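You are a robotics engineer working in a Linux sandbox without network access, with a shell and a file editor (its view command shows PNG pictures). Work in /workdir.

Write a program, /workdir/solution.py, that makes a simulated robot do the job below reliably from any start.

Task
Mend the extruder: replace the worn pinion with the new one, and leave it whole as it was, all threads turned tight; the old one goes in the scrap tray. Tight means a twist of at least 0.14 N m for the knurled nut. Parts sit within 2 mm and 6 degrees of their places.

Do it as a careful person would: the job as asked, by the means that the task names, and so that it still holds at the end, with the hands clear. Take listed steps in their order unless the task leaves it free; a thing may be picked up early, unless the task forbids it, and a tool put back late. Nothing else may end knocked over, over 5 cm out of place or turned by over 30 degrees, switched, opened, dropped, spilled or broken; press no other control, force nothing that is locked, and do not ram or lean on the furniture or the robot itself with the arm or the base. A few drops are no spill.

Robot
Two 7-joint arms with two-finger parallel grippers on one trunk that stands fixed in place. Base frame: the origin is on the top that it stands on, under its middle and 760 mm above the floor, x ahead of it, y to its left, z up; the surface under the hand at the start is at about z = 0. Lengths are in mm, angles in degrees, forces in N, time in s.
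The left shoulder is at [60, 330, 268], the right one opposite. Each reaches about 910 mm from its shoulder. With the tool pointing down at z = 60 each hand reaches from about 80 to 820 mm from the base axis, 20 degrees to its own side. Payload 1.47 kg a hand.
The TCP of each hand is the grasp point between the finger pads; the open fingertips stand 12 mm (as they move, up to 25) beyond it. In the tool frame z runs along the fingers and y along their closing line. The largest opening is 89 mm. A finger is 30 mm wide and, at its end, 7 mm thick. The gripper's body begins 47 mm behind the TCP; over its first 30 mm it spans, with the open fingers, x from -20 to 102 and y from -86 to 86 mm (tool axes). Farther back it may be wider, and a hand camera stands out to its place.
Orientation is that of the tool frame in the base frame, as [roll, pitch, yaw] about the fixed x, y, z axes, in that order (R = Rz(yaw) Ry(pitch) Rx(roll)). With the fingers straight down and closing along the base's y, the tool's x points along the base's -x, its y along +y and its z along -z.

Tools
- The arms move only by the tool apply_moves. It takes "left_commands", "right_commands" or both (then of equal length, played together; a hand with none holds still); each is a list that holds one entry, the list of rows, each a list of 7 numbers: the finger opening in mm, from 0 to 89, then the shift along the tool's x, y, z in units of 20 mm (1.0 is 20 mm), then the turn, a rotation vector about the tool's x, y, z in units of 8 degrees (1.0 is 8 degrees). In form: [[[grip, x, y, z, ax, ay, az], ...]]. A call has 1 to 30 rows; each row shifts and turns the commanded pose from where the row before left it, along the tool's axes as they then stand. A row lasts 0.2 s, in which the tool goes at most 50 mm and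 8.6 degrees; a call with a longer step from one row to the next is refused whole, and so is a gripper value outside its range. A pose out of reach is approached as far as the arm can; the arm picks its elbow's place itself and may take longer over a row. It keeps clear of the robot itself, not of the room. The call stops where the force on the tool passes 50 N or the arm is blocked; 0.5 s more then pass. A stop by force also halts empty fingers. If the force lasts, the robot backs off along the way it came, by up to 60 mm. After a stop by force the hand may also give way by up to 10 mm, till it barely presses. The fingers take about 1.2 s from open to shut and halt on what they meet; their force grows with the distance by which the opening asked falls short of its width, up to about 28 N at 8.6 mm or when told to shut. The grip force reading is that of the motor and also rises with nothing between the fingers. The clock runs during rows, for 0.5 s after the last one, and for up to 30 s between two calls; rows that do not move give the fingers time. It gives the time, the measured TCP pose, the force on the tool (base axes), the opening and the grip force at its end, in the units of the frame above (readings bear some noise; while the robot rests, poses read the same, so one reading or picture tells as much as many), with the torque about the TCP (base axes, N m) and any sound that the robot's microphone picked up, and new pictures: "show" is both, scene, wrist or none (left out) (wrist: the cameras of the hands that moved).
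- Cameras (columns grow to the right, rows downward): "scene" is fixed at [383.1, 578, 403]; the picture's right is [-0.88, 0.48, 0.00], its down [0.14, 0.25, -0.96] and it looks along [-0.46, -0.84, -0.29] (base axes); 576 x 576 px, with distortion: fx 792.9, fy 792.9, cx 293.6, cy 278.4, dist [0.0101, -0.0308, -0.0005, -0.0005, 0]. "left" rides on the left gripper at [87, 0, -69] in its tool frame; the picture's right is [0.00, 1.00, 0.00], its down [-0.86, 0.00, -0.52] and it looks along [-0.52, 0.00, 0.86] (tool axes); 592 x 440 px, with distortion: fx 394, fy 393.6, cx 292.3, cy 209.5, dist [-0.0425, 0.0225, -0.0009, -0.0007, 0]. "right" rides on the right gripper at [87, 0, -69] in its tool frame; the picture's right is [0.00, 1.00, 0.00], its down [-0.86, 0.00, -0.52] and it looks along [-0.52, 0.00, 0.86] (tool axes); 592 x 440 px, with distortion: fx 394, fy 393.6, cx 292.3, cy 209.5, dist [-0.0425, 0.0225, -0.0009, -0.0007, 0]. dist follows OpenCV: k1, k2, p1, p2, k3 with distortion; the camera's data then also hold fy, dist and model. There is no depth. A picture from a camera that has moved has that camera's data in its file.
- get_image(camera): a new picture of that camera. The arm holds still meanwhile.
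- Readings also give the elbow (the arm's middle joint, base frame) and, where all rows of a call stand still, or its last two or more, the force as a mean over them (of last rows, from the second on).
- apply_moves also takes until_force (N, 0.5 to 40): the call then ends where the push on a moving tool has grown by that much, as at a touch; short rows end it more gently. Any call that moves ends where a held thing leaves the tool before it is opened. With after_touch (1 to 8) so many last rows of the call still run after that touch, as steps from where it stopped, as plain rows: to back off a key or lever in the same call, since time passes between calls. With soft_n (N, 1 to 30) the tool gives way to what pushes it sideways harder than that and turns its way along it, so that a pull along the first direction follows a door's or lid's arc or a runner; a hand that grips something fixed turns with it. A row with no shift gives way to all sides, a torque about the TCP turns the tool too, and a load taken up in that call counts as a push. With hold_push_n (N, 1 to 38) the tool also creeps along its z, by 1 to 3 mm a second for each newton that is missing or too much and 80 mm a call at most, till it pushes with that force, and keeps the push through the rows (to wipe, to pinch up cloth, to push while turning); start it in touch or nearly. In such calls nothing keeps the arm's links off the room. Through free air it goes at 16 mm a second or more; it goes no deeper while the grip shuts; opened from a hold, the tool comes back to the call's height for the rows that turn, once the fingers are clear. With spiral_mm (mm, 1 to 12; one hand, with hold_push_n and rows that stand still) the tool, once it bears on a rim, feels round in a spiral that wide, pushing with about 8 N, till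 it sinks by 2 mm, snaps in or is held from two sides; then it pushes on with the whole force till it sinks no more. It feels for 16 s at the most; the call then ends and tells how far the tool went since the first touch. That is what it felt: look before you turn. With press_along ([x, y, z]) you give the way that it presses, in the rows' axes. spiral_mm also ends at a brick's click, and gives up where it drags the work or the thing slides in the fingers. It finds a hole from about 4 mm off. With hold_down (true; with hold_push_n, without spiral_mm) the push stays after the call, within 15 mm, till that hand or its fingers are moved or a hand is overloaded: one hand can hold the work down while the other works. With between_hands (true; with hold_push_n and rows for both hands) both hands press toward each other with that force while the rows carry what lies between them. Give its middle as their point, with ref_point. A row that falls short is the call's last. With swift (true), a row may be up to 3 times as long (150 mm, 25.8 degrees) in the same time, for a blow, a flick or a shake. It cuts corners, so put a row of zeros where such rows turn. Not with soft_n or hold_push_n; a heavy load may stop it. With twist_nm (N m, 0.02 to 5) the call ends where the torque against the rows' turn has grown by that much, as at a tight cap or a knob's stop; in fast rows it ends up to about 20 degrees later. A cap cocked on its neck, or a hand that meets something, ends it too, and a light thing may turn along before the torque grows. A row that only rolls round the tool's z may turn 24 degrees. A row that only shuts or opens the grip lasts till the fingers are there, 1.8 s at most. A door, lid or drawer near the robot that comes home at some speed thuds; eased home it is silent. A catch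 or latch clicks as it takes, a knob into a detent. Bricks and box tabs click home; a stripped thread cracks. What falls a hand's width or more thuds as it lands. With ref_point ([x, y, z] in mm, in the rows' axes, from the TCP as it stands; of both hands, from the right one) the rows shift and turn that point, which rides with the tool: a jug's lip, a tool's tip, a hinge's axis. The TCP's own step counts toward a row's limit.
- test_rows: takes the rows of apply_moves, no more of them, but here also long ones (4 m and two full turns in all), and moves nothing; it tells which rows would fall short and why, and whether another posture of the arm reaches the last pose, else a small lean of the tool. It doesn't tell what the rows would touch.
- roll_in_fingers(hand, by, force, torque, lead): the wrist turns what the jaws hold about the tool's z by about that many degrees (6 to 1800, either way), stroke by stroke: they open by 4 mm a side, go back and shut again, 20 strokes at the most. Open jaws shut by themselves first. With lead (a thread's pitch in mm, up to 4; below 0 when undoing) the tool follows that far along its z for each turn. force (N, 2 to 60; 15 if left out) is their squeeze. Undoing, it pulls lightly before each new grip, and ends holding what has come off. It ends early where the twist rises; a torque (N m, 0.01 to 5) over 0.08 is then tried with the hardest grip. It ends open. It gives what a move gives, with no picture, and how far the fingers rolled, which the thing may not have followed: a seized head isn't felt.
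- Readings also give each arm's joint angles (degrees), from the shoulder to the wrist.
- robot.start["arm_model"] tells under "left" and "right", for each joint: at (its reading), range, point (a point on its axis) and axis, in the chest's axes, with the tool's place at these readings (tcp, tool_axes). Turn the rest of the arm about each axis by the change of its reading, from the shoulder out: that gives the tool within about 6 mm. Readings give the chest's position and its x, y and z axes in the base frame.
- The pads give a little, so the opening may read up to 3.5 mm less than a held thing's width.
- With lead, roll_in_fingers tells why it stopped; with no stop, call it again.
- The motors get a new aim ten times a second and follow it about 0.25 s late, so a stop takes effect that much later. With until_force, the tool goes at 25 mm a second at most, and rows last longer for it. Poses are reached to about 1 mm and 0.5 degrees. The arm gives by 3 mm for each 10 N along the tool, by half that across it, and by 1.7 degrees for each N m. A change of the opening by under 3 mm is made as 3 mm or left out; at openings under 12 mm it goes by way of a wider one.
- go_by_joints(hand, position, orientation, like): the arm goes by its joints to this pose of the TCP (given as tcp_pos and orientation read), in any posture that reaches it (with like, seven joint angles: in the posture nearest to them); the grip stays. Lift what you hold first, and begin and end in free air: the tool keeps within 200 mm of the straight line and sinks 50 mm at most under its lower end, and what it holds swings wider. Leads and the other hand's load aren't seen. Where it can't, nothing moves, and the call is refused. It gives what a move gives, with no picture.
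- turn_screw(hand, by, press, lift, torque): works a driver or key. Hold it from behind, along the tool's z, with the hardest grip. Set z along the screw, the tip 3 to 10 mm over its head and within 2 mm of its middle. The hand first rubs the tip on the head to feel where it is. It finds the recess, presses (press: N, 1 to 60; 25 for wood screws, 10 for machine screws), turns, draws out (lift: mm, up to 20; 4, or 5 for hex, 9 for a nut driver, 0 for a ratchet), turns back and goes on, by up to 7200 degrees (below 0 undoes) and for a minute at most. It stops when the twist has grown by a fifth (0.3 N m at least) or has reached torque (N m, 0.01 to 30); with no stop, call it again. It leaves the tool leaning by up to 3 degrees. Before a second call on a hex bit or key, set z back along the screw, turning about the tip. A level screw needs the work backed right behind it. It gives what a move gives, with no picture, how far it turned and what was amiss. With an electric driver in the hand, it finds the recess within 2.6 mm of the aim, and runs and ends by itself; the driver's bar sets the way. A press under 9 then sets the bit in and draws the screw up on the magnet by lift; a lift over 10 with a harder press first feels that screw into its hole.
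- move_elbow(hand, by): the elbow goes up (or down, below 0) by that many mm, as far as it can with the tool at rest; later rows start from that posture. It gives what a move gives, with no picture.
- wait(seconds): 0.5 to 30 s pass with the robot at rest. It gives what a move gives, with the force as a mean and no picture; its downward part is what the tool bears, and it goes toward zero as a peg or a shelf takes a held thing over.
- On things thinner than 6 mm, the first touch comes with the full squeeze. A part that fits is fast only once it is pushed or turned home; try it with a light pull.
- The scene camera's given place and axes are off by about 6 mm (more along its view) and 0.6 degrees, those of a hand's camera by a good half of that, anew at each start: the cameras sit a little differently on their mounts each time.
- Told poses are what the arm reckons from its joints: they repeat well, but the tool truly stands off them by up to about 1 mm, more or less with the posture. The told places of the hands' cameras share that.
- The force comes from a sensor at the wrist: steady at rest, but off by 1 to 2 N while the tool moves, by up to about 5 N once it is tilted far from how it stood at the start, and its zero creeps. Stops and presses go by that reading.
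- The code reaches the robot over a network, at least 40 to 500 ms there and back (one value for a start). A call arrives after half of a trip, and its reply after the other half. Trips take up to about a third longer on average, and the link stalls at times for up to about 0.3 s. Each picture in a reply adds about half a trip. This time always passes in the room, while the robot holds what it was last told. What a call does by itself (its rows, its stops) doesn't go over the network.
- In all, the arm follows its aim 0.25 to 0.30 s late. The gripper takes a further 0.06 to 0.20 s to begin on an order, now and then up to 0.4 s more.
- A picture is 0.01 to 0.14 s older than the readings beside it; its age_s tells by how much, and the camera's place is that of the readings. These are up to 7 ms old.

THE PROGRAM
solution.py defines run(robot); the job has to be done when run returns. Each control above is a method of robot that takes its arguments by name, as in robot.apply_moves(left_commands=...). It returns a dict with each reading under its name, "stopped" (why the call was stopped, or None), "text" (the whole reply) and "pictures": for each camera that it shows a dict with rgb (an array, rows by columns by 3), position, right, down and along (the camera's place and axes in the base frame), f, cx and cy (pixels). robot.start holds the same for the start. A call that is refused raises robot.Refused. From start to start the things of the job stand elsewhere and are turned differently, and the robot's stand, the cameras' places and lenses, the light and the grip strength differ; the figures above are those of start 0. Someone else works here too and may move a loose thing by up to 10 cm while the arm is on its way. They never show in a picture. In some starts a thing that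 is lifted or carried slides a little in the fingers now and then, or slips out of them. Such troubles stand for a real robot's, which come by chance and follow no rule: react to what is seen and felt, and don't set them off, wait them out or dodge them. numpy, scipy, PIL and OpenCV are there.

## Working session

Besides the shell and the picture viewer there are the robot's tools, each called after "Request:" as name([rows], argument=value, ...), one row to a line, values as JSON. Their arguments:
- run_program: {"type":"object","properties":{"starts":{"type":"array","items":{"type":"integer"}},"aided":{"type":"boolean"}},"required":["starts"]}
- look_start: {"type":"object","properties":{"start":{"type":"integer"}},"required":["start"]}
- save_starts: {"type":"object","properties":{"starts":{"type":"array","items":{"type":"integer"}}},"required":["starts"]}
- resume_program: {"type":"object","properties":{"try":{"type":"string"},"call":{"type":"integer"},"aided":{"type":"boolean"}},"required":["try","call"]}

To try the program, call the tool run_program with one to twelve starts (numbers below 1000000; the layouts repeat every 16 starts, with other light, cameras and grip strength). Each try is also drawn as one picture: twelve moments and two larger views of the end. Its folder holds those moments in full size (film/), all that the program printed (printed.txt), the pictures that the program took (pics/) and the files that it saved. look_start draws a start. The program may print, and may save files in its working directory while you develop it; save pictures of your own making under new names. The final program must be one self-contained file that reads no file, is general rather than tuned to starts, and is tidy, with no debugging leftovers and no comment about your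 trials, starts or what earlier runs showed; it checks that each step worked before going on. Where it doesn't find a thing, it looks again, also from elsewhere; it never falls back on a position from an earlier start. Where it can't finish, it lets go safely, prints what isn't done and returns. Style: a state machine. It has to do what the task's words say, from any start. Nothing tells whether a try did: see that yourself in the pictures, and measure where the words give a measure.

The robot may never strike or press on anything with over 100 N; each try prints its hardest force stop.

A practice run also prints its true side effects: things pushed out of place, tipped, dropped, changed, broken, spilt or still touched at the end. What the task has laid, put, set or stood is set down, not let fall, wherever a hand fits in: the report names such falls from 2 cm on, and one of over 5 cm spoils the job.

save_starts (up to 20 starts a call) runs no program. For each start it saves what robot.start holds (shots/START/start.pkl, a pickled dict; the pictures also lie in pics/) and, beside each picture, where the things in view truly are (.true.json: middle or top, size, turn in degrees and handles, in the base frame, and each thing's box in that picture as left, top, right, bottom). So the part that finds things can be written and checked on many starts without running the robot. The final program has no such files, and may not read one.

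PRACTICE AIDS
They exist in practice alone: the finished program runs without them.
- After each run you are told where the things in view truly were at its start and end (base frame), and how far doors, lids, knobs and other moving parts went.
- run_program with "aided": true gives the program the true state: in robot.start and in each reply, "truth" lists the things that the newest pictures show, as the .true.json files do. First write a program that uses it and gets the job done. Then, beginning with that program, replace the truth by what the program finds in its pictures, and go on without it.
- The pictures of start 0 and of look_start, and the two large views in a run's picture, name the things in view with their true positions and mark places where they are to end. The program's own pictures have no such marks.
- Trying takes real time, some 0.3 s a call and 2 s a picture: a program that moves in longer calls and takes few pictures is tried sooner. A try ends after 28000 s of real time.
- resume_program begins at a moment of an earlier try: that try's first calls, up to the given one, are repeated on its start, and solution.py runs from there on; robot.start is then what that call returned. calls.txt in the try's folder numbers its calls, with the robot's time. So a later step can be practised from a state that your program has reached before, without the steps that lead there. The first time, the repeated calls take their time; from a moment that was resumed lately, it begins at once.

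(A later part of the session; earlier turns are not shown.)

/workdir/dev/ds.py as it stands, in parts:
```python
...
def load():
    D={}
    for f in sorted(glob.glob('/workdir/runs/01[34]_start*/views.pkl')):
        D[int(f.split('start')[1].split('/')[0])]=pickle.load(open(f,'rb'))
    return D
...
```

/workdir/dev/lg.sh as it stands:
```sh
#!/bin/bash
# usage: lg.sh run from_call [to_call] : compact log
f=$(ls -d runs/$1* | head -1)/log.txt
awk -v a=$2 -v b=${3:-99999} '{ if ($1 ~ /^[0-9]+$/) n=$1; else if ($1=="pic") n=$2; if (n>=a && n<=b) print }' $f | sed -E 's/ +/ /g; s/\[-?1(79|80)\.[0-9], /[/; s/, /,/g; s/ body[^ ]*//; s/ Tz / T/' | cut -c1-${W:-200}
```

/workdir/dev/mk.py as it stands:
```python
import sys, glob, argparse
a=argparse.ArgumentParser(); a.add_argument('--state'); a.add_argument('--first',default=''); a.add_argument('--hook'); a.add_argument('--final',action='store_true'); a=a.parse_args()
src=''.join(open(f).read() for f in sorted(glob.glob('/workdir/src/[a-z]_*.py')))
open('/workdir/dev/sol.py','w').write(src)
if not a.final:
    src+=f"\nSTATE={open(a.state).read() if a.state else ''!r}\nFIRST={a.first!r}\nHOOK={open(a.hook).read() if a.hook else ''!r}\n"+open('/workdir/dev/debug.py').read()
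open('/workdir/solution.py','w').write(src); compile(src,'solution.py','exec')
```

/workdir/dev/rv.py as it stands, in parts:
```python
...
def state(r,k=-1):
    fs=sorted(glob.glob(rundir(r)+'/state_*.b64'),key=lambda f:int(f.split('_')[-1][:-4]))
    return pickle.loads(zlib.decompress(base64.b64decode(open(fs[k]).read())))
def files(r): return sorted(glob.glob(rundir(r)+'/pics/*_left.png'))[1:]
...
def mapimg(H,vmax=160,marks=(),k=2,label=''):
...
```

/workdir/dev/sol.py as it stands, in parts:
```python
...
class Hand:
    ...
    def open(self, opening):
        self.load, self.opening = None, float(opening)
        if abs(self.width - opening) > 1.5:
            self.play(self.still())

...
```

```bash
cd /workdir && grep -n '==\|!!' runs/023_start132/log.txt | cut -c1-150 | head -50; W=210 dev/lg.sh 023_start132 28 200 | grep -v '^ pic' | head -150
```

```text
1:== on_survey call 0 t 0
46:== on_set_out call 57 t 76.6
124:!! pick Blocked("the hand was stopped on its way: stopped in row 2 (left hand): the force on the tool changed by as much as was asked; the command
125:!! on_set_out Blocked("the hand was stopped on its way: stopped in row 2 (left hand): the force on the tool changed by as much as was asked; the c
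126:== on_recover call 116 t 182.0
129:== on_set_out call 117 t 183.4
147:!! lower Blocked("the hand was stopped on its way: stopped in row 15 (left hand): the force on the tool changed by as much as was asked; the comma
148:!! on_set_out Blocked("the hand was stopped on its way: stopped in row 15 (left hand): the force on the tool changed by as much as was asked; the 
149:== on_recover call 141 t 210.7
161:== on_set_out call 149 t 224.5
248:!! inspect Blocked('the arm does not reach a pose')
249:!! on_set_out Blocked('the arm does not reach a pose')
250:== on_recover call 220 t 337.6
253:== on_set_out call 221 t 339.1
257:== on_undo_nut call 223 t 339.1
322:!! lower Blocked('the arm does not reach a pose')
323:!! on_undo_nut Blocked('the arm does not reach a pose')
324:== on_recover call 281 t 466.3
337:== on_undo_nut call 290 t 484.3
402:!! lower Blocked('the hand was stopped on its way: stopped in row 19 (left hand): the force on the tool passed its limit at 50 N (the readings are
403:!! on_undo_nut Blocked('the hand was stopped on its way: stopped in row 19 (left hand): the force on the tool passed its limit at 50 N (the readin
404:== on_recover call 347 t 610.7
416:== on_lift_cover call 355 t 628.4
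445:== on_scrap_worn call 376 t 662.2
469:== on_fit_pinion call 394 t 693.4
585:== on_fit_cover call 479 t 834.1
620:== on_fit_nut call 502 t 870.6
709:== on_fit_nut call 577 t 1032.8
825:== on_check call 669 t 1219.6
 28 36.0 T1 8 [107.1,-24.0,139.3] [-0.1,0.0] F [-0.1,0.0,-0.1] T0.01 w 88.9 J7 76.2 
 31 38.9 T1 7 [114.9,-40.0,150.0] [0.2,45.0] F [0.0,0.3,-0.2] T0.0 w 88.9 J7 119.2 
 find_tray [ ] -> None
 choose [60] 88.90 0.00 -> [P([75. 98. 96.4] -90 10) [P([114.9 -40. 150. ] 45 -0) P([75. 98. 96.4] -90 10) P([75. 98. 96.4] -90 10)]]
 37 45.1 T4 2 [114.9,-40.0,150.0] [0.2,44.9] F [-0.1,0.2,-0.1] T0.0 w 88.9 J7 119.1 
 38 52.0 30 [75.5,92.9,98.6] [-9.7,-85.6] F [0.0,0.0,-0.2] T0.0 w 88.9 J7 0.4 {'until_force': 7} 
 39 53.0 1 [74.1,97.6,97.4] [-9.8,-89.7] F [0.3,0.4,-0.4] T-0.01 w 88.9 J7 11.1 {'until_force': 7} 
 40 54.2 2 [75.5,98.1,96.4] [-10.1,-90.2] F [-0.1,0.1,-0.3] T0.01 w 88.9 J7 13.4 
 sight <new pinion [75. 53. 0.] 0.0 hold None> -> False
 choose [60] 88.90 0.00 -> [P([97.5 14. 96.4] -240 10) [P([ 75.5 98.1 120. ] -90 10) P([ 97.5 14. 120. ] -240 10) P([97.5 14. 96.4] -240 10)]]
 46 61.0 T4 22 [97.3,13.8,119.9] [-10.1,119.7] F [-0.1,0.6,0.2] T0.02 w 88.9 J7 -123.5 
 47 62.7 5 [97.7,14.4,96.0] [-9.8,120.3] F [0.3,0.4,0.2] T0.02 w 88.9 J7 -122.4 {'until_force': 7} 
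 sight <new pinion [75. 53. 0.] 0.0 hold None> -> False
 choose [60] 88.90 0.00 -> [P([ 48.5 37.7 103. ] 30 0) [P([ 97.7 14.4 140. ] -240 10) P([190. 0. 160.] -105 10) P([ 48.5 37.7 140. ] 30 0)]]
 54 71.4 T5 30 [115.3,19.8,150.3] [-4.8,-34.2] F [-0.1,0.4,0.1] T0.01 w 88.9 J7 61.0 
 55 74.2 10 [48.7,37.5,140.9] [0.0,29.8] F [0.2,0.5,-0.1] T0.0 w 88.9 J7 124.2 
 56 76.6 8 [48.6,37.7,102.9] [0.0,29.7] F [0.0,0.3,0.0] T0.01 w 88.9 J7 123.8 {'until_force': 7} 
 sight <new pinion [75. 53. 0.] 0.0 hold None> -> False
 inspect <new pinion [73. 54. 0.] 5.4 lying hold None> [75. 53. 14.] -> True
 find <new pinion [73. 54. 0.] 5.4 lying hold None> [10] -> None
 on_survey -> State.SET_OUT
== on_set_out call 57 t 76.6
 58 80.0 1 [48.6,37.5,103.1] [0.0,30.2] F [0.3,0.3,-0.1] T0.01 w 27.5 J7 124.2 
 choose [13] 28.00 60 -> [P([73. 54. 26.5] 5 0) [P([ 48.6 37.5 103.1] 30 0) P([73. 54. 86.5] 5 0) P([73. 54. 86.5] 5 0)]]
 60 81.4 T1 2 [48.6,37.5,103.1] [0.0,30.2] F [0.2,0.4,0.1] T0.0 w 27.5 J7 124.2 
 61 83.7 7 [73.3,53.5,86.4] [0.2,5.2] F [-0.1,0.2,-0.3] T0.0 w 27.5 J7 97.9 {'until_force': 7} 
 62 84.9 2 [73.0,55.0,86.2] [0.2,5.2] F [0.3,0.3,0.1] T0.0 w 27.5 J7 98.1 
 sight <new pinion [73. 54. 0.] 5.4 lying hold None> -> True
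 64 87.7 7 [72.9,53.8,52.6] [-0.1,5.8] F [-0.1,0.1,0.1] T0.0 w 27.5 J7 98.4 {'until_force': 7} 
 sight <new pinion [73. 54. 0.] 5.4 lying hold None> -> True
 66 89.5 2 [72.8,53.8,45.4] [0.0,5.4] F [-0.3,0.4,0.0] T0.0 w 27.5 J7 97.3 {'until_force': 7} 
 67 91.9 8 [73.2,54.2,25.2] [0.0,5.5] F [0.1,0.3,0.1] T0.0 w 27.5 J7 96.5 {'until_force': 4.0} 
 68 93.6 1 [73.0,54.0,25.3] [0.0,5.5] F [0.0,-0.1,0.2] T0.0 w 15.6 J7 96.5 
 close_on <new pinion [73. 54. 0.] 5.4 lying hold [-0. 0. 17.3]> P([73. 54. 26.5] 5 0) 28.00 -> True
 check_hold <new pinion [73. 54. 0.] 5.4 lying hold [-0. 0. 17.3]> -> 0.00
 69 95.0 3 [73.0,54.2,37.4] [0.0,5.5] F [0.1,0.4,-0.1] T0.0 w 15.6 J7 97.0 
 choose [144] 28.00 35 <new pinion [73. 54. 0.] 5.4 lying hold [-0. 0. 17.3]> -> [P([151. 100. 25.3] -180 0) [P([ 73. 54.2 120. ] 5 0) P([151. 100. 120.] -180 0) P([151. 100. 60.3] -180 0)]]
 71 102.0 T1 29 [150.9,99.3,119.9] [0.1,-179.8] F [0.2,0.3,-0.2] T0.0 w 15.6 J7 -74.3 
 72 106.4 18 [151.3,101.2,35.1] [0.1,179.7] F [0.0,0.2,-0.1] T0.0 w 15.6 J7 -69.8 {'until_force': 7} 
 73 108.7 12 [151.3,100.5,25.3] [0.1,179.7] F [0.0,0.0,0.4] T0.0 w 15.2 J7 -68.8 {'until_force': 3.0} stopped in row 8 (left hand): the force on the tool changed by as much as was asked; the commanded pose now 
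 74 110.1 1 [151.3,100.5,25.3] [0.1,179.7] F [0.1,0.2,0.1] T0.0 w 27.5 J7 -68.8 
 75 111.9 5 [151.7,100.0,85.3] [-0.1,-179.9] F [-0.2,0.2,0.1] T0.0 w 27.5 J7 -73.9 
 lower <new pinion [151.3 100.5 0. ] -180.4 lying hold [-0. 0. 17.3]> P([151. 100. 25.3] -180 0) [P([ 73. 54.2 120. ] 5 0) P([151. 100. 120.] -180 0) P([151. 100. 60.3] -180 0)] 28.00 -> None
 choose [60] 27.50 0.00 -> [P([196.4 100.5 96.4] -180 10) [P([151.7 100. 85.3] -180 0) P([196.4 100.5 96.4] -180 10) P([196.4 100.5 96.4] -180 10)]]
 77 114.0 T1 5 [196.4,100.5,96.7] [-10.0,-180.0] F [-0.2,0.2,0.1] T0.01 w 27.5 J7 -88.3 
 sight <new pinion [151.3 100.5 0. ] -180.4 hold [-0. 0. 17.3]> -> False
 choose [60] 27.50 0.00 -> [P([128.8 139.5 96.4] -60 10) [P([196.4 100.5 96.7] -180 10) P([128.8 139.5 96.4] -60 10) P([128.8 139.5 96.4] -60 10)]]
 80 119.5 T1 20 [128.5,139.0,95.9] [-10.2,-60.2] F [0.1,-0.1,0.0] T0.0 w 27.5 J7 56.0 
 sight <new pinion [151.3 100.5 0. ] -180.4 hold [-0. 0. 17.3]> -> False
 choose [60] 27.50 0.00 -> [P([128.8 61.5 96.4] 60 10) [P([128.5 139. 120. ] -60 10) P([128.8 61.5 120. ] 60 10) P([128.8 61.5 96.4] 60 10)]]
 83 124.8 T1 19 [128.9,61.7,119.5] [-10.3,60.2] F [-0.2,0.2,0.3] T-0.01 w 27.5 J7 170.3 
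 84 126.5 5 [128.7,61.5,96.3] [-9.9,60.0] F [0.1,0.0,0.4] T0.0 w 27.5 J7 166.1 {'until_force': 7} 
 sight <new pinion [151.3 100.5 0. ] -180.4 hold [-0. 0. 17.3]> -> False
 inspect <new pinion [152. 101. 0.] -178.4 lying hold [-0. 0. 17.3]> [151.3 100.5 0. ] -> True
 choose [13] 28.00 60 -> [P([159.1 101.2 29.8] -178 45) [P([128.7 61.5 140. ] 60 10) P([190. 0. 160.] -59 10) P([201.5 102.4 140. ] -178 45)]]
 88 134.9 T2 30 [197.7,72.1,146.5] [-34.7,-143.8] F [0.6,0.4,0.4] T0.0 w 27.5 J7 -51.3 
 89 136.9 6 [201.5,102.2,140.9] [-44.9,-178.6] F [0.3,0.7,0.8] T0.07 w 27.5 J7 -83.7 
 90 140.5 14 [201.8,102.6,71.0] [-44.8,-178.5] F [0.8,0.9,0.7] T0.1 w 27.5 J7 -87.7 {'until_force': 7} 
 sight <new pinion [147. 101. 0.] -178.4 lying hold [-0. 0. 17.3]> -> True
 92 143.4 8 [172.7,102.3,48.7] [-45.1,-178.6] F [0.7,0.7,0.5] T0.08 w 27.5 J7 -88.2 {'until_force': 7} 
 sight <new pinion [147. 101. 0.] -178.4 lying hold [-0. 0. 17.3]> -> False
 choose [60] 27.50 0.00 -> [P([205.2 101. 205.4] -180 20) [P([172.7 102.3 48.7] -179 45) P([205.2 101. 205.4] -180 20) P([205.2 101. 205.4] -180 20)]]
 95 146.8 T1 9 [204.4,100.6,205.8] [-20.2,-179.7] F [-0.1,0.3,0.2] T0.02 w 27.5 J7 -77.4 
 choose [60] 27.50 0.00 -> [P([225. 150. 96.4] -90 10) [P([204.4 100.6 205.8] -180 20) P([225. 150. 96.4] -90 10) P([225. 150. 96.4] -90 10)]]
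 98 148.9 T1 2 [204.4,100.6,205.7] [-19.8,-179.8] F [-0.1,0.2,0.4] T0.01 w 27.5 J7 -77.5 
 99 154.7 25 [225.1,150.1,96.2] [-9.9,-90.0] F [0.1,-0.2,-0.1] T0.0 w 27.5 J7 -4.1 {'until_force': 7} 
 100 155.9 2 [225.0,150.1,96.3] [-9.9,-90.2] F [0.2,-0.2,-0.1] T-0.01 w 27.5 J7 -3.9 
 sight <new pinion [225. 105. 0.] -178.4 hold [-0. 0. 17.3]> -> False
 choose [60] 27.50 0.00 -> [P([186. 82.5 96.4] 30 10) [P([225. 150.1 96.3] -90 10) P([186. 82.5 96.4] 30 10) P([186. 82.5 96.4] 30 10)]]
 103 161.4 T1 20 [186.3,82.8,96.7] [-10.1,29.9] F [0.3,0.0,0.2] T0.0 w 27.5 J7 130.5 
 sight <new pinion [225. 105. 0.] -178.4 hold [-0. 0. 17.3]> -> False
 choose [60] 27.50 0.00 -> [P([251.5 89.7 103. ] -210 0) [P([186.3 82.8 120. ] 30 10) P([251.5 89.7 120. ] -210 0) P([251.5 89.7 103. ] -210 0)]]
 106 169.0 T1 30 [243.5,88.6,120.6] [-1.5,179.1] F [0.0,0.4,0.1] T0.0 w 27.5 J7 -77.8 
 107 170.8 5 [251.0,89.1,120.3] [0.0,150.3] F [-0.1,0.0,0.3] T0.0 w 27.5 J7 -105.4 
 108 172.4 4 [251.0,90.3,102.6] [0.1,149.8] F [0.1,-0.1,0.2] T0.0 w 27.5 J7 -105.6 {'until_force': 7} 
 sight <new pinion [225. 105. 0.] -178.4 hold [-0. 0. 17.3]> -> False
 inspect <new pinion [226. 105. 0.] -174.1 lying hold [-0. 0. 17.3]> [225. 105. 14.] -> True
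 find <new pinion [226. 105. 0.] -174.1 lying hold [-0. 0. 17.3]> -> None
 choose [13] 28.00 60 -> [P([226. 105. 26.5] -174 0) [P([251. 90.3 102.6] -210 -0) P([226. 105. 100.] -174 0) P([226. 105. 86.5] -174 0)]]
 111 175.8 T1 7 [226.6,104.2,100.1] [0.2,-174.1] F [-0.1,0.1,0.0] T0.0 w 27.5 J7 -68.7 
 112 177.2 3 [225.6,105.6,87.0] [-0.3,-174.1] F [-0.1,0.1,0.3] T0.0 w 27.5 J7 -69.0 {'until_force': 7} 
 sight <new pinion [226. 105. 0.] -174.1 lying hold [-0. 0. 17.3]> -> True
 114 179.9 7 [226.0,104.9,52.7] [-0.3,-174.1] F [0.0,0.2,0.2] T0.0 w 27.5 J7 -67.9 {'until_force': 7} 
 sight <new pinion [227. 105. 0.] -174.1 lying hold [-0. 0. 17.3]> -> True
 116 182.0 2 [227.4,104.8,47.1] [0.5,-174.1] F [0.1,0.0,0.4] T0.0 w 27.5 J7 -67.3 {'until_force': 7} stopped in row 2 (left hand): the force on the tool changed by as much as was asked; the commanded pose now l
!! pick Blocked("the hand was stopped on its way: stopped in row 2 (left hand): the force on the tool changed by as much as was asked; the commanded pose now lies on the row's line,as far along as the tool got"
!! on_set_out Blocked("the hand was stopped on its way: stopped in row 2 (left hand): the force on the tool changed by as much as was asked; the commanded pose now lies on the row's line,as far along as the too
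== on_recover call 116 t 182.0
 117 183.4 3 [226.6,105.3,77.1] [0.4,-174.1] F [0.3,-0.1,-0.1] T0.0 w 27.5 J7 -68.6 
 on_recover -> State.SET_OUT
== on_set_out call 117 t 183.4
 choose [13] 28.00 60 -> [P([223.8 104.7 29.5] 6 15) [P([226.6 105.3 77.1] -174 -0) P([208.3 103.1 87.5] 6 15) P([208.3 103.1 87.5] 6 15)]]
 119 190.1 T1 28 [208.7,102.7,88.0] [-14.9,5.7] F [0.3,0.0,0.0] T0.0 w 27.5 J7 118.3 
 sight <new pinion [224. 106. 0.] -174.1 lying hold [-0. 0. 17.3]> -> True
 121 192.9 7 [213.7,105.1,53.7] [-14.9,5.7] F [0.0,-0.4,0.0] T0.01 w 27.5 J7 121.6 {'until_force': 7} 
 sight <new pinion [223. 106. 0.] -174.1 lying hold [-0. 0. 17.3]> -> True
 123 194.6 2 [215.6,104.8,47.2] [-14.9,5.7] F [0.5,0.3,0.1] T-0.01 w 27.5 J7 122.4 {'until_force': 7} 
 124 197.0 8 [219.3,106.3,29.5] [-14.9,6.2] F [0.5,0.1,0.0] T0.0 w 27.5 J7 125.4 {'until_force': 4.0} 
 125 198.7 1 [219.3,106.4,29.4] [-14.9,6.2] F [0.4,0.0,0.0] T0.0 w 15.6 J7 125.5 
 close_on <new pinion [223. 106. 0.] -174.1 lying hold [-2. 0. 21.6]> P([219.8 105.7 29.5] 6 15) 28.00 -> True
 check_hold <new pinion [222.9 106.8 0. ] -174.1 lying hold [-2. 0. 21.6]> -> 0.00
 126 200.2 3 [219.4,106.2,41.4] [-14.9,6.2] F [0.2,0.1,-0.3] T-0.01 w 15.6 J7 123.2 
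 choose [144] 28.00 35 <new pinion [222.9 106.8 0. ] -174.1 lying hold [-2. 0. 21.6]> -> [P([173.8 -99.8 29.4] 30 15) [P([219.4 106.2 110. ] 6 15) P([ 166. -104.4 110. ] 30 15) P([ 166. -104.4 63.2] 30 15)]]
 140 207.0 T13 12 [165.2,-104.1,110.7] [-14.9,29.7] F [0.3,0.0,0.1] T0.01 w 15.6 J7 107.9 
 141 210.7 16 [168.3,-103.9,54.8] [-14.9,30.2] F [0.4,-0.2,0.5] T0.0 w 15.6 J7 104.0 {'until_force': 7} stopped in row 15 (left hand): the force on the tool changed by as much as was asked; the commanded pose n
!! lower Blocked("the hand was stopped on its way: stopped in row 15 (left hand): the force on the tool changed by as much as was asked; the commanded pose now lies on the row's line,as far along as the tool go
!! on_set_out Blocked("the hand was stopped on its way: stopped in row 15 (left hand): the force on the tool changed by as much as was asked; the commanded pose now lies on the row's line,as far along as the to
== on_recover call 141 t 210.7
 142 212.1 3 [167.6,-103.0,84.3] [-15.3,30.2] F [0.5,0.1,-0.2] T0.01 w 15.6 J7 106.7 
 choose [144] 28.00 35 <new pinion [222.9 106.8 0. ] -174.1 lying hold [-2. 0. 21.6]> -> [P([197.3 -22. 29.4] 0 15) [P([ 167.6 -103. 110. ] 30 15) P([188.3 -22. 110. ] 0 15) P([188.3 -22. 63.2] 0 15)]]
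 144 214.7 T1 7 [188.6,-21.4,110.3] [-14.8,0.2] F [0.2,-0.1,-0.2] T0.0 w 15.6 J7 110.4 
 145 218.7 16 [195.3,-22.6,38.3] [-14.8,-0.1] F [0.1,0.0,-0.4] T0.01 w 15.6 J7 88.9 {'until_force': 7} 
 146 221.2 12 [196.4,-22.4,29.3] [-15.2,-0.2] F [0.2,0.0,0.3] T0.0 w 15.6 J7 86.8 {'until_force': 3.0} stopped in row 9 (left hand): the force on the tool changed by as much as was asked; the commanded pose now
 147 222.7 1 [196.5,-22.4,29.3] [-15.2,-0.2] F [0.3,0.0,-0.1] T0.0 w 27.5 J7 86.8 
 148 224.5 5 [-21.6,87.2] [179.5,-15.2,0.0] F [0.7,0.0,-0.1] T-0.01 w 27.5 J7 111.9 
 lower <new pinion [200.1 -22.3 0. ] -180.5 lying hold [-2. 0. 21.6]> P([197.3 -22. 29.4] 0 15) [P([ 167.6 -103. 110. ] 30 15) P([188.3 -22. 110. ] 0 15) P([188.3 -22. 63.2] 0 15)] 28.00 -> None
 sight <new pinion [200. -22. 0.] -180.5 lying hold [-2. 0. 21.6]> -> True
 on_recover -> State.SET_OUT
== on_set_out call 149 t 224.5
 choose [13] 28.00 60 -> [P([200. -22. 26.5] -0 0) [P([180.5 -21.6 87.2] -0 15) P([200. -22. 86.5] -0 0) P([200. -22. 86.5] -0 0)]]
 151 227.6 T1 6 [199.6,-22.9,86.5] [0.0,-0.2] F [0.1,0.1,0.1] T0.0 w 27.5 J7 92.8 
 sight <new pinion [200. -22. 0.] -180.5 lying hold [-2. 0. 21.6]> -> True
 153 230.3 7 [200.4,-21.7,51.8] [-0.2,-0.7] F [-0.1,-0.1,0.0] T0.0 w 27.5 J7 93.6 {'until_force': 7} 
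 sight <new pinion [197. -22. 0.] -180.5 lying hold [-2. 0. 21.6]> -> True
 155 232.3 2 [197.4,-21.8,45.2] [0.1,-0.2] F [0.1,0.0,0.3] T-0.01 w 27.5 J7 94.8 {'until_force': 7} 
 156 234.7 8 [197.7,-22.1,26.8] [0.1,-0.6] F [0.3,0.2,0.1] T0.0 w 27.5 J7 101.4 {'until_force': 4.0} 
 157 236.3 1 [197.6,-22.0,26.7] [0.1,-0.6] F [0.1,0.3,0.3] T0.01 w 15.2 J7 101.3 
 close_on <new pinion [197. -22. 0.] -180.5 lying hold [-0.6 0. 18.7]> P([197. -22. 26.5] -0 0) 28.00 -> True
 check_hold <new pinion [197. -21.9 0. ] -180.5 lying hold [-0.6 0. 18.7]> -> 0.00
 158 237.7 3 [197.0,-21.7,38.5] [0.1,-0.6] F [0.1,0.0,-0.1] T0.0 w 15.2 J7 99.6 
 choose [144] 28.00 35 <new pinion [197. -21.9 0. ] -180.5 lying hold [-0.6 0. 18.7]> -> [P([181.1 58.5 26.7] 75 0) [P([197. -21.7 110. ] -1 -0) P([181.1 58.5 110. ] 75 0) P([181.1 58.5 61.7] 75 0)]]
 166 243.6 T7 15 [181.6,58.4,110.1] [-0.3,74.8] F [0.3,0.0,0.0] T0.0 w 15.2 J7 165.6 
 167 247.6 16 [181.5,58.6,36.7] [0.2,75.2] F [0.3,0.0,0.1] T0.0 w 15.2 J7 158.4 {'until_force': 7} 
 168 250.2 13 [182.1,57.9,27.3] [-0.1,75.2] F [0.8,0.2,0.7] T0.0 w 15.2 J7 154.6 {'until_force': 3.0} stopped in row 9 (left hand): the force on the tool changed by as much as was asked; the commanded pose now 
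 169 251.6 1 [182.0,57.9,27.3] [-0.1,75.2] F [0.2,0.0,0.2] T0.0 w 27.5 J7 154.6 
 170 253.6 6 [181.7,58.2,87.4] [0.1,75.2] F [0.2,0.0,-0.1] T0.0 w 27.5 J7 162.7 
 lower <new pinion [181.9 57.4 0. ] -104.7 lying hold [-0.6 0. 18.7]> P([181.1 58.5 26.7] 75 0) [P([197. -21.7 110. ] -1 -0) P([181.1 58.5 110. ] 75 0) P([181.1 58.5 61.7] 75 0)] 28.00 -> None
 choose [60] 27.50 0.00 -> [P([181.9 12.4 96.4] 90 10) [P([181.7 58.2 110. ] 75 -0) P([181.9 12.4 110. ] 90 10) P([181.9 12.4 96.4] 90 10)]]
 172 255.7 T1 5 [181.4,12.5,110.0] [-10.0,89.6] F [0.2,0.2,0.3] T0.01 w 27.5 J7 170.5 
 173 257.1 3 [182.1,12.6,96.5] [-10.0,90.0] F [0.0,0.4,0.1] T0.0 w 27.5 J7 168.4 {'until_force': 7} 
 sight <new pinion [181.9 57.4 0. ] -104.7 hold [-0.6 0. 18.7]> -> False
 choose [60] 27.50 0.00 -> [P([142.9 79.9 96.4] -30 10) [P([182.1 12.6 120. ] 90 10) P([142.9 79.9 120. ] -30 10) P([142.9 79.9 96.4] -30 10)]]
 176 262.3 T1 19 [142.2,79.8,119.4] [-10.2,-29.8] F [0.4,0.0,-0.1] T0.0 w 27.5 J7 84.6 
 177 264.2 5 [143.1,80.0,97.0] [-10.1,-30.3] F [0.5,-0.1,0.0] T0.0 w 27.5 J7 85.5 {'until_force': 7} 
 sight <new pinion [181.9 57.4 0. ] -104.7 hold [-0.6 0. 18.7]> -> False
 choose [60] 27.50 0.00 -> [P([208.4 72.7 103. ] -150 0) [P([143.1 80. 97. ] -30 10) P([208.4 72.7 103. ] -150 0) P([208.4 72.7 103. ] -150 0)]]
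 180 269.8 T1 20 [208.4,73.0,103.0] [-0.2,-149.7] F [0.0,-0.1,0.1] T0.0 w 27.5 J7 -41.6 
 sight <new pinion [181.9 57.4 0. ] -104.7 hold [-0.6 0. 18.7]> -> False
 inspect <new pinion [183. 61. 0.] -108.9 lying hold [-0.6 0. 18.7]> [181.9 57.4 0. ] -> True
 choose [13] 28.00 60 -> [P([185.3 67.7 29.8] -109 45) [P([208.4 73. 103. ] -150 0) P([199.1 107.8 72.2] -109 45) P([199.1 107.8 72.2] -109 45)]]
```

```bash
cd /workdir && grep 'pic ' runs/023_start132/log.txt | awk '$2>=75 && $2<=125' | sed -E 's/(knurle|worn|extrud|cover|body|scrap)[a-z]*\[[^ ]* ?//g' | cut -c1-100; W=230 dev/lg.sh 023_start132 181 225 | grep -v '^ pic' | cut -c1-220 | head -60;  W=230 dev/lg.sh 023_start132 276 290 | grep -v '^ pic'; W=230 dev/lg.sh 023_start132 342 355 | grep -v '^ pic'
```

```text
    pic 78 pinion[151,100,8]90/90 
    pic 81 pinion[151,100,8]90/90 
    pic 85 pinion[151,100,8]90/90 
    pic 91 pinion[151,100,8]90/90 
    pic 93 pinion[225,105,8]91/90 
    pic 96 pinion[225,105,8]91/90 
    pic 101 pinion[225,105,8]91/90 
    pic 104 pinion[225,105,8]91/90 
    pic 109 pinion[225,105,8]91/90 
    pic 113 pinion[225,105,8]91/90 
    pic 115 pinion[225,105,8]91/90 
    pic 120 pinion[225,105,8]91/90 
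    pic 122 pinion[225,105,8]91/90 
 sight <new pinion [181.9 57.4 0. ] -104.7 hold [-0.6 0. 18.7]> -> False
 inspect <new pinion [183. 61. 0.] -108.9 lying hold [-0.6 0. 18.7]> [181.9 57.4 0. ] -> True
 choose [13] 28.00 60 -> [P([185.3 67.7 29.8] -109 45) [P([208.4 73. 103. ] -150 0) P([199.1 107.8 72.2] -109 45) P([199.1 107.8 72.2] -109 45)]]
 183 272.2 T1 2 [208.6,72.7,102.9] [-0.1,-149.7] F [-0.1,0.0,0.0] T0.0 w 27.5 J7 -41.5 
 184 275.0 10 [199.0,108.0,72.4] [-45.1,-109.1] F [1.1,0.0,-0.5] T-0.11 w 27.5 J7 -49.8 {'until_force': 7} 
 185 276.2 2 [199.4,108.2,72.2] [-44.9,-109.1] F [1.3,0.0,-0.4] T-0.13 w 27.5 J7 -49.7 
 sight <new pinion [182. 59. 0.] -108.9 lying hold [-0.6 0. 18.7]> -> True
 187 279.2 8 [189.9,82.8,48.1] [-45.0,-109.1] F [1.1,0.3,-0.6] T-0.11 w 27.5 J7 -40.1 {'until_force': 7} 
 sight <new pinion [181. 59. 0.] -108.9 lying hold [-0.6 0. 18.7]> -> True
 189 281.0 2 [187.1,77.8,41.7] [-44.9,-109.1] F [1.1,-0.3,-0.4] T-0.11 w 27.5 J7 -37.9 {'until_force': 7} 
 190 283.2 7 [184.8,68.7,33.1] [-44.8,-108.6] F [1.1,0.0,-0.5] T-0.11 w 27.5 J7 -33.8 {'until_force': 4.0} stopped in row 7 (left hand): the force on the tool changed by as much as was asked; the commanded pose now lies 
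 191 284.9 4 [193.7,96.0,61.5] [-44.8,-108.7] F [1.0,0.0,-0.6] T-0.1 w 27.5 J7 -44.8 
 close_on <new pinion [181. 59. 0.] -108.9 lying hold [-0.6 0. 18.7]> P([183.3 65.7 29.8] -109 45) 28.00 -> False
 choose [13] 28.00 60 -> [P([181. 59. 26.5] 71 0) [P([193.7 96. 61.5] -109 45) P([181. 59. 86.5] 71 0) P([181. 59. 86.5] 71 0)]]
 193 292.0 T1 28 [181.7,58.2,86.7] [-0.1,71.1] F [0.1,0.3,0.0] T0.0 w 27.5 J7 168.6 
 sight <new pinion [182. 61. 0.] -108.9 lying hold [-0.6 0. 18.7]> -> True
 195 294.7 7 [181.9,61.5,52.9] [0.3,71.5] F [0.0,-0.1,0.2] T0.0 w 27.5 J7 163.1 {'until_force': 7} 
 sight <new pinion [182. 61. 0.] -108.9 lying hold [-0.6 0. 18.7]> -> True
 197 296.4 2 [181.8,61.4,43.9] [0.1,71.0] F [0.1,0.1,0.0] T0.0 w 27.5 J7 162.7 {'until_force': 7} 
 198 298.6 7 [181.8,61.4,26.9] [-0.2,71.0] F [0.3,0.4,0.0] T0.0 w 27.5 J7 158.7 {'until_force': 4.0} 
 199 300.3 1 [181.8,61.4,26.9] [-0.2,71.0] F [0.3,0.0,0.1] T0.0 w 15.6 J7 158.7 
 close_on <new pinion [182. 61. 0.] -108.9 lying hold [-0.4 0. 18.9]> P([182. 61. 26.5] 71 0) 28.00 -> True
 check_hold <new pinion [181.7 61.1 -0. ] -108.9 lying hold [-0.4 0. 18.9]> -> 0.00
 200 301.8 3 [61.0,39.4] [-179.7,-0.3,71.0] F [0.3,0.3,-0.2] T0.0 w 15.6 J7 160.5 
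 choose [144] 28.00 35 <new pinion [181.7 61.1 -0. ] -108.9 lying hold [-0.4 0. 18.9]> -> [P([207.3 -24.2 26.9] -30 0) [P([180.9 61. 50. ] 71 0) P([207.3 -24.2 61.9] -30 0) P([207.3 -24.2 61.9] -30 0)]]
 202 306.4 T1 17 [208.3,-24.4,61.0] [-0.1,-29.6] F [0.0,0.0,-0.2] T0.0 w 15.6 J7 73.4 
 203 308.4 6 [206.6,-23.9,36.1] [0.0,-30.1] F [0.2,0.1,-0.1] T0.01 w 15.6 J7 75.4 {'until_force': 7} 
 204 310.9 12 [207.1,-24.1,26.7] [-0.2,-30.2] F [0.0,0.2,0.2] T0.0 w 15.6 J7 76.7 {'until_force': 3.0} stopped in row 9 (left hand): the force on the tool changed by as much as was asked; the commanded pose now lies on t
 205 312.3 1 [207.2,-24.1,26.7] [-0.2,-30.1] F [0.4,0.1,0.1] T0.0 w 27.5 J7 76.7 
 206 314.3 6 [207.7,-23.7,86.2] [0.0,-30.1] F [0.1,0.1,-0.1] T0.0 w 27.5 J7 70.7 
 lower <new pinion [206.9 -23.9 0. ] -210.1 lying hold [-0.4 0. 18.9]> P([207.3 -24.2 26.9] -30 0) [P([180.9 61. 50. ] 71 0) P([207.3 -24.2 61.9] -30 0) P([207.3 -24.2 61.9] -30 0)] 28.00 -> None
 choose [60] 27.50 0.00 -> [P([184.4 15.2 96.4] -60 10) [P([207.7 -23.7 110. ] -30 0) P([184.4 15.2 110. ] -60 10) P([184.4 15.2 96.4] -60 10)]]
 208 316.9 T1 7 [184.4,14.7,110.3] [-9.9,-60.3] F [0.6,0.1,0.0] T-0.02 w 27.5 J7 52.5 
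 209 318.3 3 [184.8,15.4,96.7] [-9.9,-60.2] F [0.3,0.1,-0.1] T-0.01 w 27.5 J7 53.2 {'until_force': 7} 
 sight <new pinion [206.9 -23.9 0. ] -210.1 hold [-0.4 0. 18.9]> -> False
 choose [60] 27.50 0.00 -> [P([251.9 -23.9 96.4] -180 10) [P([184.8 15.4 110. ] -60 10) P([251.9 -23.9 110. ] -180 10) P([251.9 -23.9 96.4] -180 10)]]
 212 323.4 T1 18 [251.6,-24.3,109.8] [-10.4,-179.9] F [0.6,0.3,0.4] T0.01 w 27.5 J7 -77.3 
 213 324.9 3 [252.5,-23.5,96.5] [-9.6,-179.8] F [0.3,0.1,0.3] T0.0 w 27.5 J7 -76.8 {'until_force': 7} 
 sight <new pinion [206.9 -23.9 0. ] -210.1 hold [-0.4 0. 18.9]> -> False
 choose [60] 27.50 0.00 -> [P([184.4 -62.9 96.4] 60 10) [P([252.5 -23.5 110. ] -180 10) P([184.4 -62.9 110. ] 60 10) P([184.4 -62.9 96.4] 60 10)]]
 216 332.3 T1 30 [191.5,-59.4,110.3] [-10.1,37.6] F [0.8,0.4,0.3] T0.0 w 27.5 J7 133.2 
 217 334.1 4 [186.2,-63.2,111.2] [-9.8,60.3] F [0.5,0.0,0.5] T0.01 w 27.5 J7 171.7 
 218 335.4 2 [183.3,-60.8,109.1] [-9.8,59.7] F [0.4,0.3,0.3] T0.0 w 27.5 J7 175.1 {'until_force': 7} 
 219 336.4 3 [183.3,-60.7,109.1] [-9.8,59.7] F [0.6,0.3,0.4] T0.01 w 27.5 J7 175.1 {'until_force': 7} 
 220 337.6 4 [183.7,-60.3,104.6] [-9.9,59.7] F [0.3,0.3,0.3] T0.01 w 27.5 J7 175.3 {'until_force': 7} 
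!! inspect Blocked('the arm does not reach a pose')
!! on_set_out Blocked('the arm does not reach a pose')
== on_recover call 220 t 337.6
 221 339.1 3 [181.0,-64.7,134.7] [-9.7,59.8] F [0.6,0.3,0.5] T0.01 w 27.5 J7 171.3 
 on_recover -> State.SET_OUT
== on_set_out call 221 t 339.1
 choose [96] 28.00 60 <new pinion [206.9 -23.9 0. ] -210.1 hold [-0.4 0. 18.9]> -> [P([206.9 -23.9 33. ] 45 0) [P([181. -64.7 134.7] 60 10) P([206.9 -23.9 93. ] 45 0) P([206.9 -23.9 93. ] 45 0)]]
 choose [82] 42.00 35 -> [P([173. 76. 26.5] 0 0) [P([181. -64.7 134.7] 60 10) P([173. 76. 90.] 0 0) P([173. 76. 61.5] 0 0)]]
 on_set_out -> State.UNDO_NUT
== on_undo_nut call 223 t 339.1
 224 341.1 T2 1 [-64.7,134.7] [179.6,-9.7,59.8] F [0.5,0.2,0.5] T0.01 w 31.7 J7 171.3 
 276 456.4 2 [131.5,-52.6,122.4] [0.1,69.9] F [0.3,0.0,0.1] T0.01 w 21.1 J7 159.6 
 sight <nut [131.5 -52.1 95.9] 179.6 hold [-0.6 0. 19.5]> -> True
 check_hold <nut [131.5 -52.1 95.9] 179.6 hold [ 0.5 -0. 19.5]> -> 1.09
 choose [144] 32.00 35 <nut [131.5 -52.1 95.9] 179.6 hold [ 0.5 -0. 19.5]> -> [P([172.8 -93.6 26.5] -60 0) [P([131.5 -52.6 130. ] 70 -0) P([172.8 -93.6 130. ] -60 0) P([172.8 -93.6 61.5] -60 0)]]
 279 462.0 T1 20 [172.5,-93.9,129.9] [0.0,-59.9] F [0.6,0.3,0.3] T0.01 w 21.1 J7 40.8 
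 280 465.0 20 [174.9,-93.7,84.2] [-0.4,-59.8] F [0.5,0.1,0.2] T0.01 w 21.1 J7 59.5 {'until_force': 7} 
 281 466.3 11 [176.4,-93.6,80.2] [-0.5,-59.3] F [0.6,0.2,0.1] T0.01 w 21.1 J7 60.5 {'until_force': 7} 
!! lower Blocked('the arm does not reach a pose')
!! on_undo_nut Blocked('the arm does not reach a pose')
== on_recover call 281 t 466.3
 282 467.7 3 [176.7,-93.3,110.2] [-0.5,-59.3] F [0.2,0.2,0.1] T0.01 w 21.1 J7 59.0 
 choose [144] 32.00 35 <nut [131.5 -52.1 95.9] 179.6 hold [ 0.5 -0. 19.5]> -> [P([263. -21.5 26.5] -90 0) [P([176.7 -93.3 110.2] -59 1) P([263. -21.5 100. ] -90 0) P([263. -21.5 61.5] -90 0)]]
 284 469.3 T1 2 [176.5,-93.2,110.0] [-0.5,-59.3] F [0.2,0.2,-0.1] T0.01 w 21.1 J7 59.0 
 285 476.1 30 [262.9,-22.6,66.5] [-0.1,-89.9] F [0.4,0.3,0.2] T0.01 w 21.1 J7 19.0 {'until_force': 7} 
 286 478.3 7 [263.5,-21.9,36.0] [-0.1,-89.9] F [0.4,0.5,0.1] T0.01 w 21.1 J7 20.0 {'until_force': 7} 
 287 480.8 12 [262.9,-22.3,26.7] [-0.1,-89.9] F [0.1,0.0,0.4] T0.01 w 21.1 J7 20.5 {'until_force': 3.0} stopped in row 9 (left hand): the force on the tool changed by as much as was asked; the commanded pose now lies on the row's 
 288 482.3 1 [263.0,-22.3,26.6] [-0.1,-89.9] F [0.2,0.0,0.3] T0.01 w 32.3 J7 20.5 
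 289 484.3 6 [263.2,-21.9,87.1] [-0.2,-89.9] F [0.6,0.2,0.2] T0.01 w 32.3 J7 18.2 
 lower <nut [262.9 -22.8 0. ] 19.8 hold [ 0.5 -0. 19.5]> P([263. -21.5 26.5] -90 0) [P([176.7 -93.3 110.2] -59 1) P([263. -21.5 100. ] -90 0) P([263. -21.5 61.5] -90 0)] 32.00 -> None
 sight <nut [262.2 -22.6 0. ] 19.8 hold [ 0.5 -0. 19.5]> -> True
 on_recover -> State.UNDO_NUT
== on_undo_nut call 290 t 484.3
 342 601.9 5 [131.4,6.1,113.2] [-0.1,69.9] F [0.5,0.5,0.2] T0.01 w 21.1 J7 167.7 
 pulls_back 3 0.20 -> False
 343 603.2 2 [131.1,6.5,123.3] [-0.1,69.9] F [0.4,0.2,0.1] T0.0 w 21.1 J7 168.0 
 sight <nut [131. 5.5 96.3] 179.6 hold [-0.2 0. 20. ]> -> True
 check_hold <nut [131. 5.5 96.3] 179.6 hold [-1. 0.3 20. ]> -> 0.78
 choose [144] 32.00 35 <nut [131. 5.5 96.3] 179.6 hold [-1. 0.3 20. ]> -> [P([192.7 129. 27. ] 90 0) [P([131.1 6.5 130. ] 70 0) P([192.7 129. 130. ] 90 0) P([192.7 129. 62. ] 90 0)]]
 346 606.3 T1 7 [193.1,129.3,130.1] [-0.3,90.0] F [0.4,0.5,0.1] T0.01 w 21.1 J7 166.8 
 347 610.7 20 [193.6,129.5,50.4] [0.0,89.9] F [0.3,0.4,0.3] T0.01 w 21.1 J7 165.5 {'until_force': 7} stopped in row 19 (left hand): the force on the tool passed its limit at 50 N (the readings are from after the stop); the command
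!! lower Blocked('the hand was stopped on its way: stopped in row 19 (left hand): the force on the tool passed its limit at 50 N (the readings are from after the stop); the commanded pose is now the measured one')
!! on_undo_nut Blocked('the hand was stopped on its way: stopped in row 19 (left hand): the force on the tool passed its limit at 50 N (the readings are from after the stop); the commanded pose is now the measured one')
== on_recover call 347 t 610.7
 348 612.3 4 [193.2,129.6,80.9] [0.0,89.9] F [0.6,0.4,0.3] T0.0 w 21.1 J7 165.0 
 choose [144] 32.00 35 <nut [131. 5.5 96.3] 179.6 hold [-1. 0.3 20. ]> -> [P([ 16. -132.3 27. ] -30 0) [P([193.2 129.6 130. ] 90 0) P([ 16. -132.3 130. ] -30 0) P([ 16. -132.3 62. ] -30 0)]]
 350 617.2 T1 19 [16.5,-133.5,129.4] [0.2,-29.8] F [0.4,0.5,0.2] T0.01 w 21.1 J7 61.1 
 351 622.0 20 [15.9,-131.9,35.6] [-0.1,-29.8] F [0.3,0.3,0.3] T0.01 w 21.1 J7 53.2 {'until_force': 7} 
 352 624.8 12 [15.9,-132.5,25.5] [-0.1,-30.3] F [0.5,0.1,0.4] T0.01 w 21.1 J7 51.0 {'until_force': 3.0} stopped in row 10 (left hand): the force on the tool changed by as much as was asked; the commanded pose now lies on the row's
 353 626.1 1 [16.0,-132.5,25.5] [-0.1,-30.3] F [0.4,0.3,0.1] T0.01 w 32.3 J7 51.0 
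 354 628.4 6 [16.6,-131.5,85.6] [-0.2,-30.3] F [0.4,0.4,0.3] T0.0 w 32.3 J7 57.2 
 lower <nut [ 15. -132.2 0. ] 79.4 hold [-1. 0.3 20. ]> P([ 16. -132.3 27. ] -30 0) [P([193.2 129.6 130. ] 90 0) P([ 16. -132.3 130. ] -30 0) P([ 16. -132.3 62. ] -30 0)] 32.00 -> None
 sight <nut [ 14.5 -131.8 0. ] 79.4 hold [-1. 0.3 20. ]> -> True
 on_recover -> State.LIFT_COVER
== on_lift_cover call 355 t 628.4
```

```bash
cd /workdir && ls shots | head -40 | tr '\n' ' '; python3 - <<'E'
import json,glob
seen={}
for f in glob.glob('/workdir/shots/4/**/*.true.json',recursive=True)+glob.glob('/workdir/runs/023_start132/pics/*.true.json'):
    d=json.load(open(f))
    for t in (d if isinstance(d,list) else d.get('things',d.get('truth',[]))):
        seen[t['name']]=t
for k,t in seen.items(): print(k,{a:b for a,b in t.items() if a not in('name','box')})
E
ls runs/023_start132 runs/023_start132/film; ls runs/023_start132/pics | head -8
```

```text
0 1 10 11 12 13 14 15 16 17 18 19 2 20 21 22 23 24 25 26 27 28 29 3 30 31 36 4 5 52 6 68 7 8 84 9 idler roller {'centre': [132.0, -36.0, 58.0], 'size': [13.0, 13.0, 15.0], 'yaw': -90.0, 'tilt': 0, 'foot_top_z': [50.0, 65.0]}
pinion {'centre': [74.0, 54.0, 8.0], 'size': [16.0, 16.0, 17.0], 'yaw': -87.0, 'tilt': 90, 'foot_top_z': [-2.0, 18.0]}
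extruder cover {'centre': [132.0, -23.0, 72.0], 'size': [76.0, 30.0, 8.0], 'yaw': -90.0, 'tilt': 0, 'foot_top_z': [68.0, 76.0]}
knurled nut {'centre': [132.0, -53.0, 83.0], 'size': [22.0, 22.0, 14.0], 'yaw': -90.0, 'tilt': 0, 'foot_top_z': [76.0, 90.0]}
worn pinion {'centre': [132.0, -20.0, 59.0], 'size': [16.0, 16.0, 17.0], 'yaw': -90.0, 'tilt': 0, 'foot_top_z': [50.0, 67.0]}
scrap {'top': [107.0, -147.0, 4.0], 'size': [74.0, 94.0], 'yaw': -54.0}
small monitor power switch {'centre': [565.0, 145.0, 109.0], 'handles': [[565.0, 141.0, 109.0]], 'moves': 'turns', 'axis': [-1.0, 0.0, 0.0], 'pivot': [565.0, 148.0, 110.0], 'now': -12.0, 'shut_open': [-12.0, 12.0]}
soldering station power switch {'centre': [310.0, 196.0, 59.0], 'handles': [[306.0, 196.0, 59.0]], 'moves': 'turns', 'axis': [0.0, 1.0, 0.0], 'pivot': [313.0, 196.0, 60.0], 'now': -12.0, 'shut_open': [-12.0, 12.0]}
test cradle clamp {'centre': [300.0, -193.0, 87.0], 'handles': [[300.0, -172.0, 115.0]], 'moves': 'turns', 'axis': [-1.0, 0.0, 0.0], 'pivot': [300.0, -210.0, 36.0], 'now': 105.0, 'shut_open': [0.0, 105.0]}
bench power supply volts dial {'centre': [394.0, -238.0, 62.0], 'handles': [[390.0, -238.0, 62.0]], 'moves': 'turns', 'axis': [1.0, 0.0, 0.0], 'pivot': [403.0, -238.0, 62.0], 'now': 0.0, 'shut_open': [0.0, 270.0]}
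bench power supply power switch {'centre': [398.0, -300.0, 64.0], 'handles': [[394.0, -300.0, 64.0]], 'moves': 'turns', 'axis': [0.0, 1.0, 0.0], 'pivot': [401.0, -300.0, 65.0], 'now': -12.0, 'shut_open': [-12.0, 12.0]}
bench power supply {'centre': [481.0, -260.0, 75.0], 'size': [130.0, 187.0, 150.0], 'yaw': -90.0, 'tilt': 0, 'foot_top_z': [0.0, 150.0]}
solder reel {'centre': [262.0, 140.0, 36.0], 'size': [70.0, 85.0, 72.0], 'yaw': -90.0, 'tilt': 0, 'foot_top_z': [0.0, 72.0]}
soldering station {'centre': [374.0, 240.0, 45.0], 'size': [125.0, 143.0, 90.0], 'yaw': -90.0, 'tilt': 0, 'foot_top_z': [0.0, 90.0]}
plywood tag {'centre': [345.0, 30.0, 3.0], 'size': [80.0, 50.0, 5.0], 'yaw': -96.0, 'tilt': 0, 'foot_top_z': [0.0, 5.0]}
runs/023_start132:
calls.txt
film
film.png
log.txt
pics
printed.txt
solution.py
state_0.b64
state_116.b64
state_117.b64
state_141.b64
state_149.b64
state_220.b64
state_221.b64
state_223.b64
state_281.b64
state_290.b64
state_347.b64
state_355.b64
state_376.b64
state_394.b64
state_479.b64
state_502.b64
state_57.b64
state_577.b64
state_669.b64

runs/023_start132/film:
00_0s.png
01_39s.png
02_84s.png
03_143s.png
04_212s.png
05_295s.png
06_416s.png
07_577s.png
08_757s.png
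09_939s.png
10_1099s.png
11_1225s.png
000_left.json
000_left.png
000_right.json
000_right.png
000_scene.json
000_scene.png
006_left.json
006_left.png
```

```bash
cd /workdir && python3 dev/mk.py && python3 - <<'E'
import sys; sys.path.insert(0,'dev')
from rv import *
s=state('023_start132',1); H=s['bench']['clutter']
im=mapimg(H,marks=[np.array(p+(0,),float) for p in [(227,105),(168,-104),(173,-94),(193,129),(263,-22),(16,-132)]],k=3)
F=files('023_start132'); print(F[:6])
a=cv2.imread(F[0]); b=cv2.imread([f for f in F if '/096_' in f or '/095_' in f or '/097_' in f][0])
r=np.vstack([a,b]); r=cv2.resize(r,(int(r.shape[1]*im.shape[0]/r.shape[0]),im.shape[0]))
cv2.imwrite('/tmp/m.png',np.hstack([im,r]))
E
```

```text
['/workdir/runs/023_start132/pics/006_left.png', '/workdir/runs/023_start132/pics/009_left.png', '/workdir/runs/023_start132/pics/013_left.png', '/workdir/runs/023_start132/pics/017_left.png', '/workdir/runs/023_start132/pics/020_left.png', '/workdir/runs/023_start132/pics/024_left.png']Traceback (most recent call last):
  File "<stdin>", line 6, in <module>
IndexError: list index out of range
```

View /tmp/m.png

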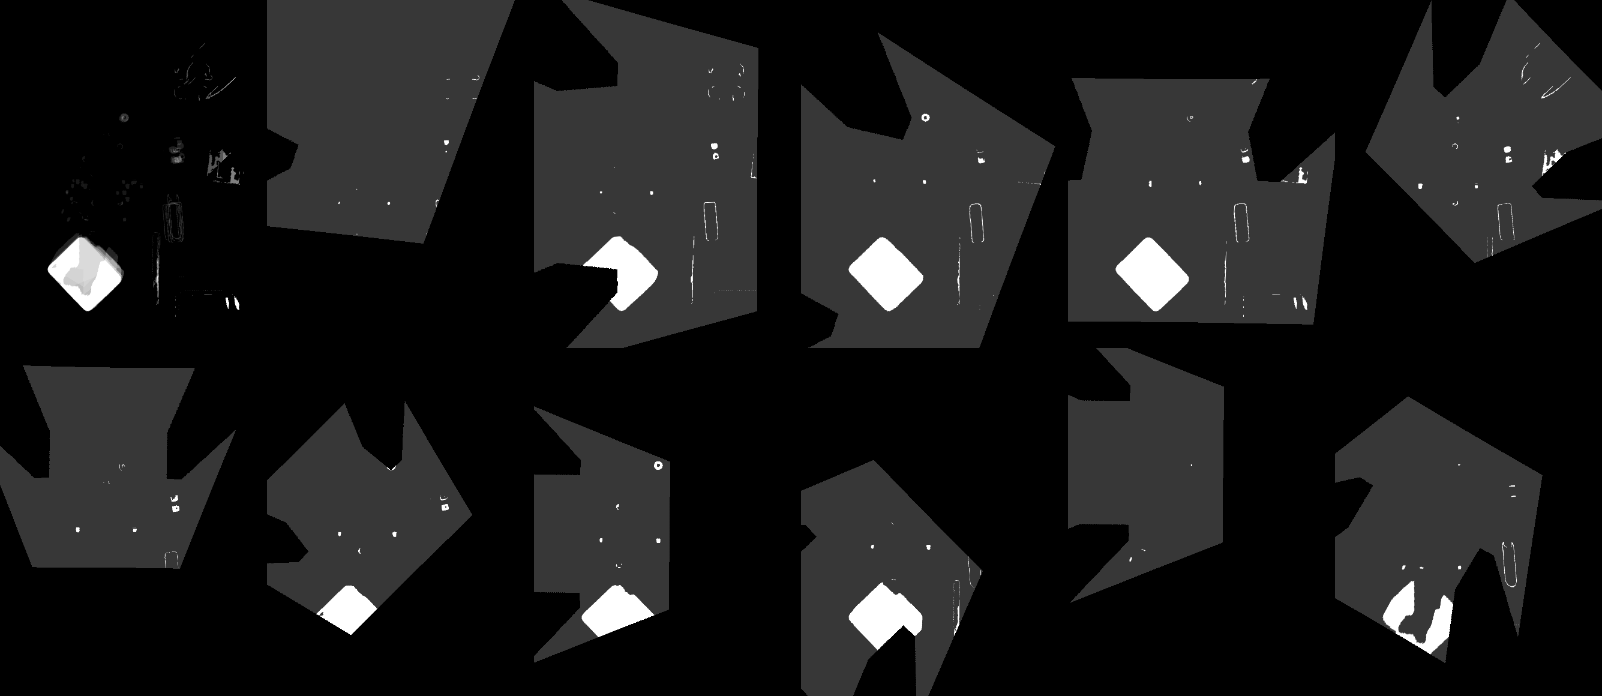

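```bash
cd /workdir && python3 - <<'E'
import sys; sys.path.insert(0,'dev')
from rv import *
s=state('023_start132',1); H=s['bench']['clutter']
im=mapimg(H,marks=[np.array(p+(0,),float) for p in [(227,105),(168,-104),(173,-94),(193,129),(263,-22),(16,-132)]],k=3)
F=files('023_start132'); print([f[-12:-9] for f in F[:30]])
a=cv2.imread(F[0]); b=cv2.imread(F[20])
r=np.vstack([a,b]); r=cv2.resize(r,(int(r.shape[1]*im.shape[0]/r.shape[0]),im.shape[0]))
cv2.imwrite('/tmp/m.png',np.hstack([im,r]))
E
```

```text
['006', '009', '013', '017', '020', '024', '027', '031', '034', '038', '049', '057', '068', '075', '077', '094', '098', '103', '110', '113', '116', '122', '125', '131', '135', '138', '144', '146', '176', '179']
```

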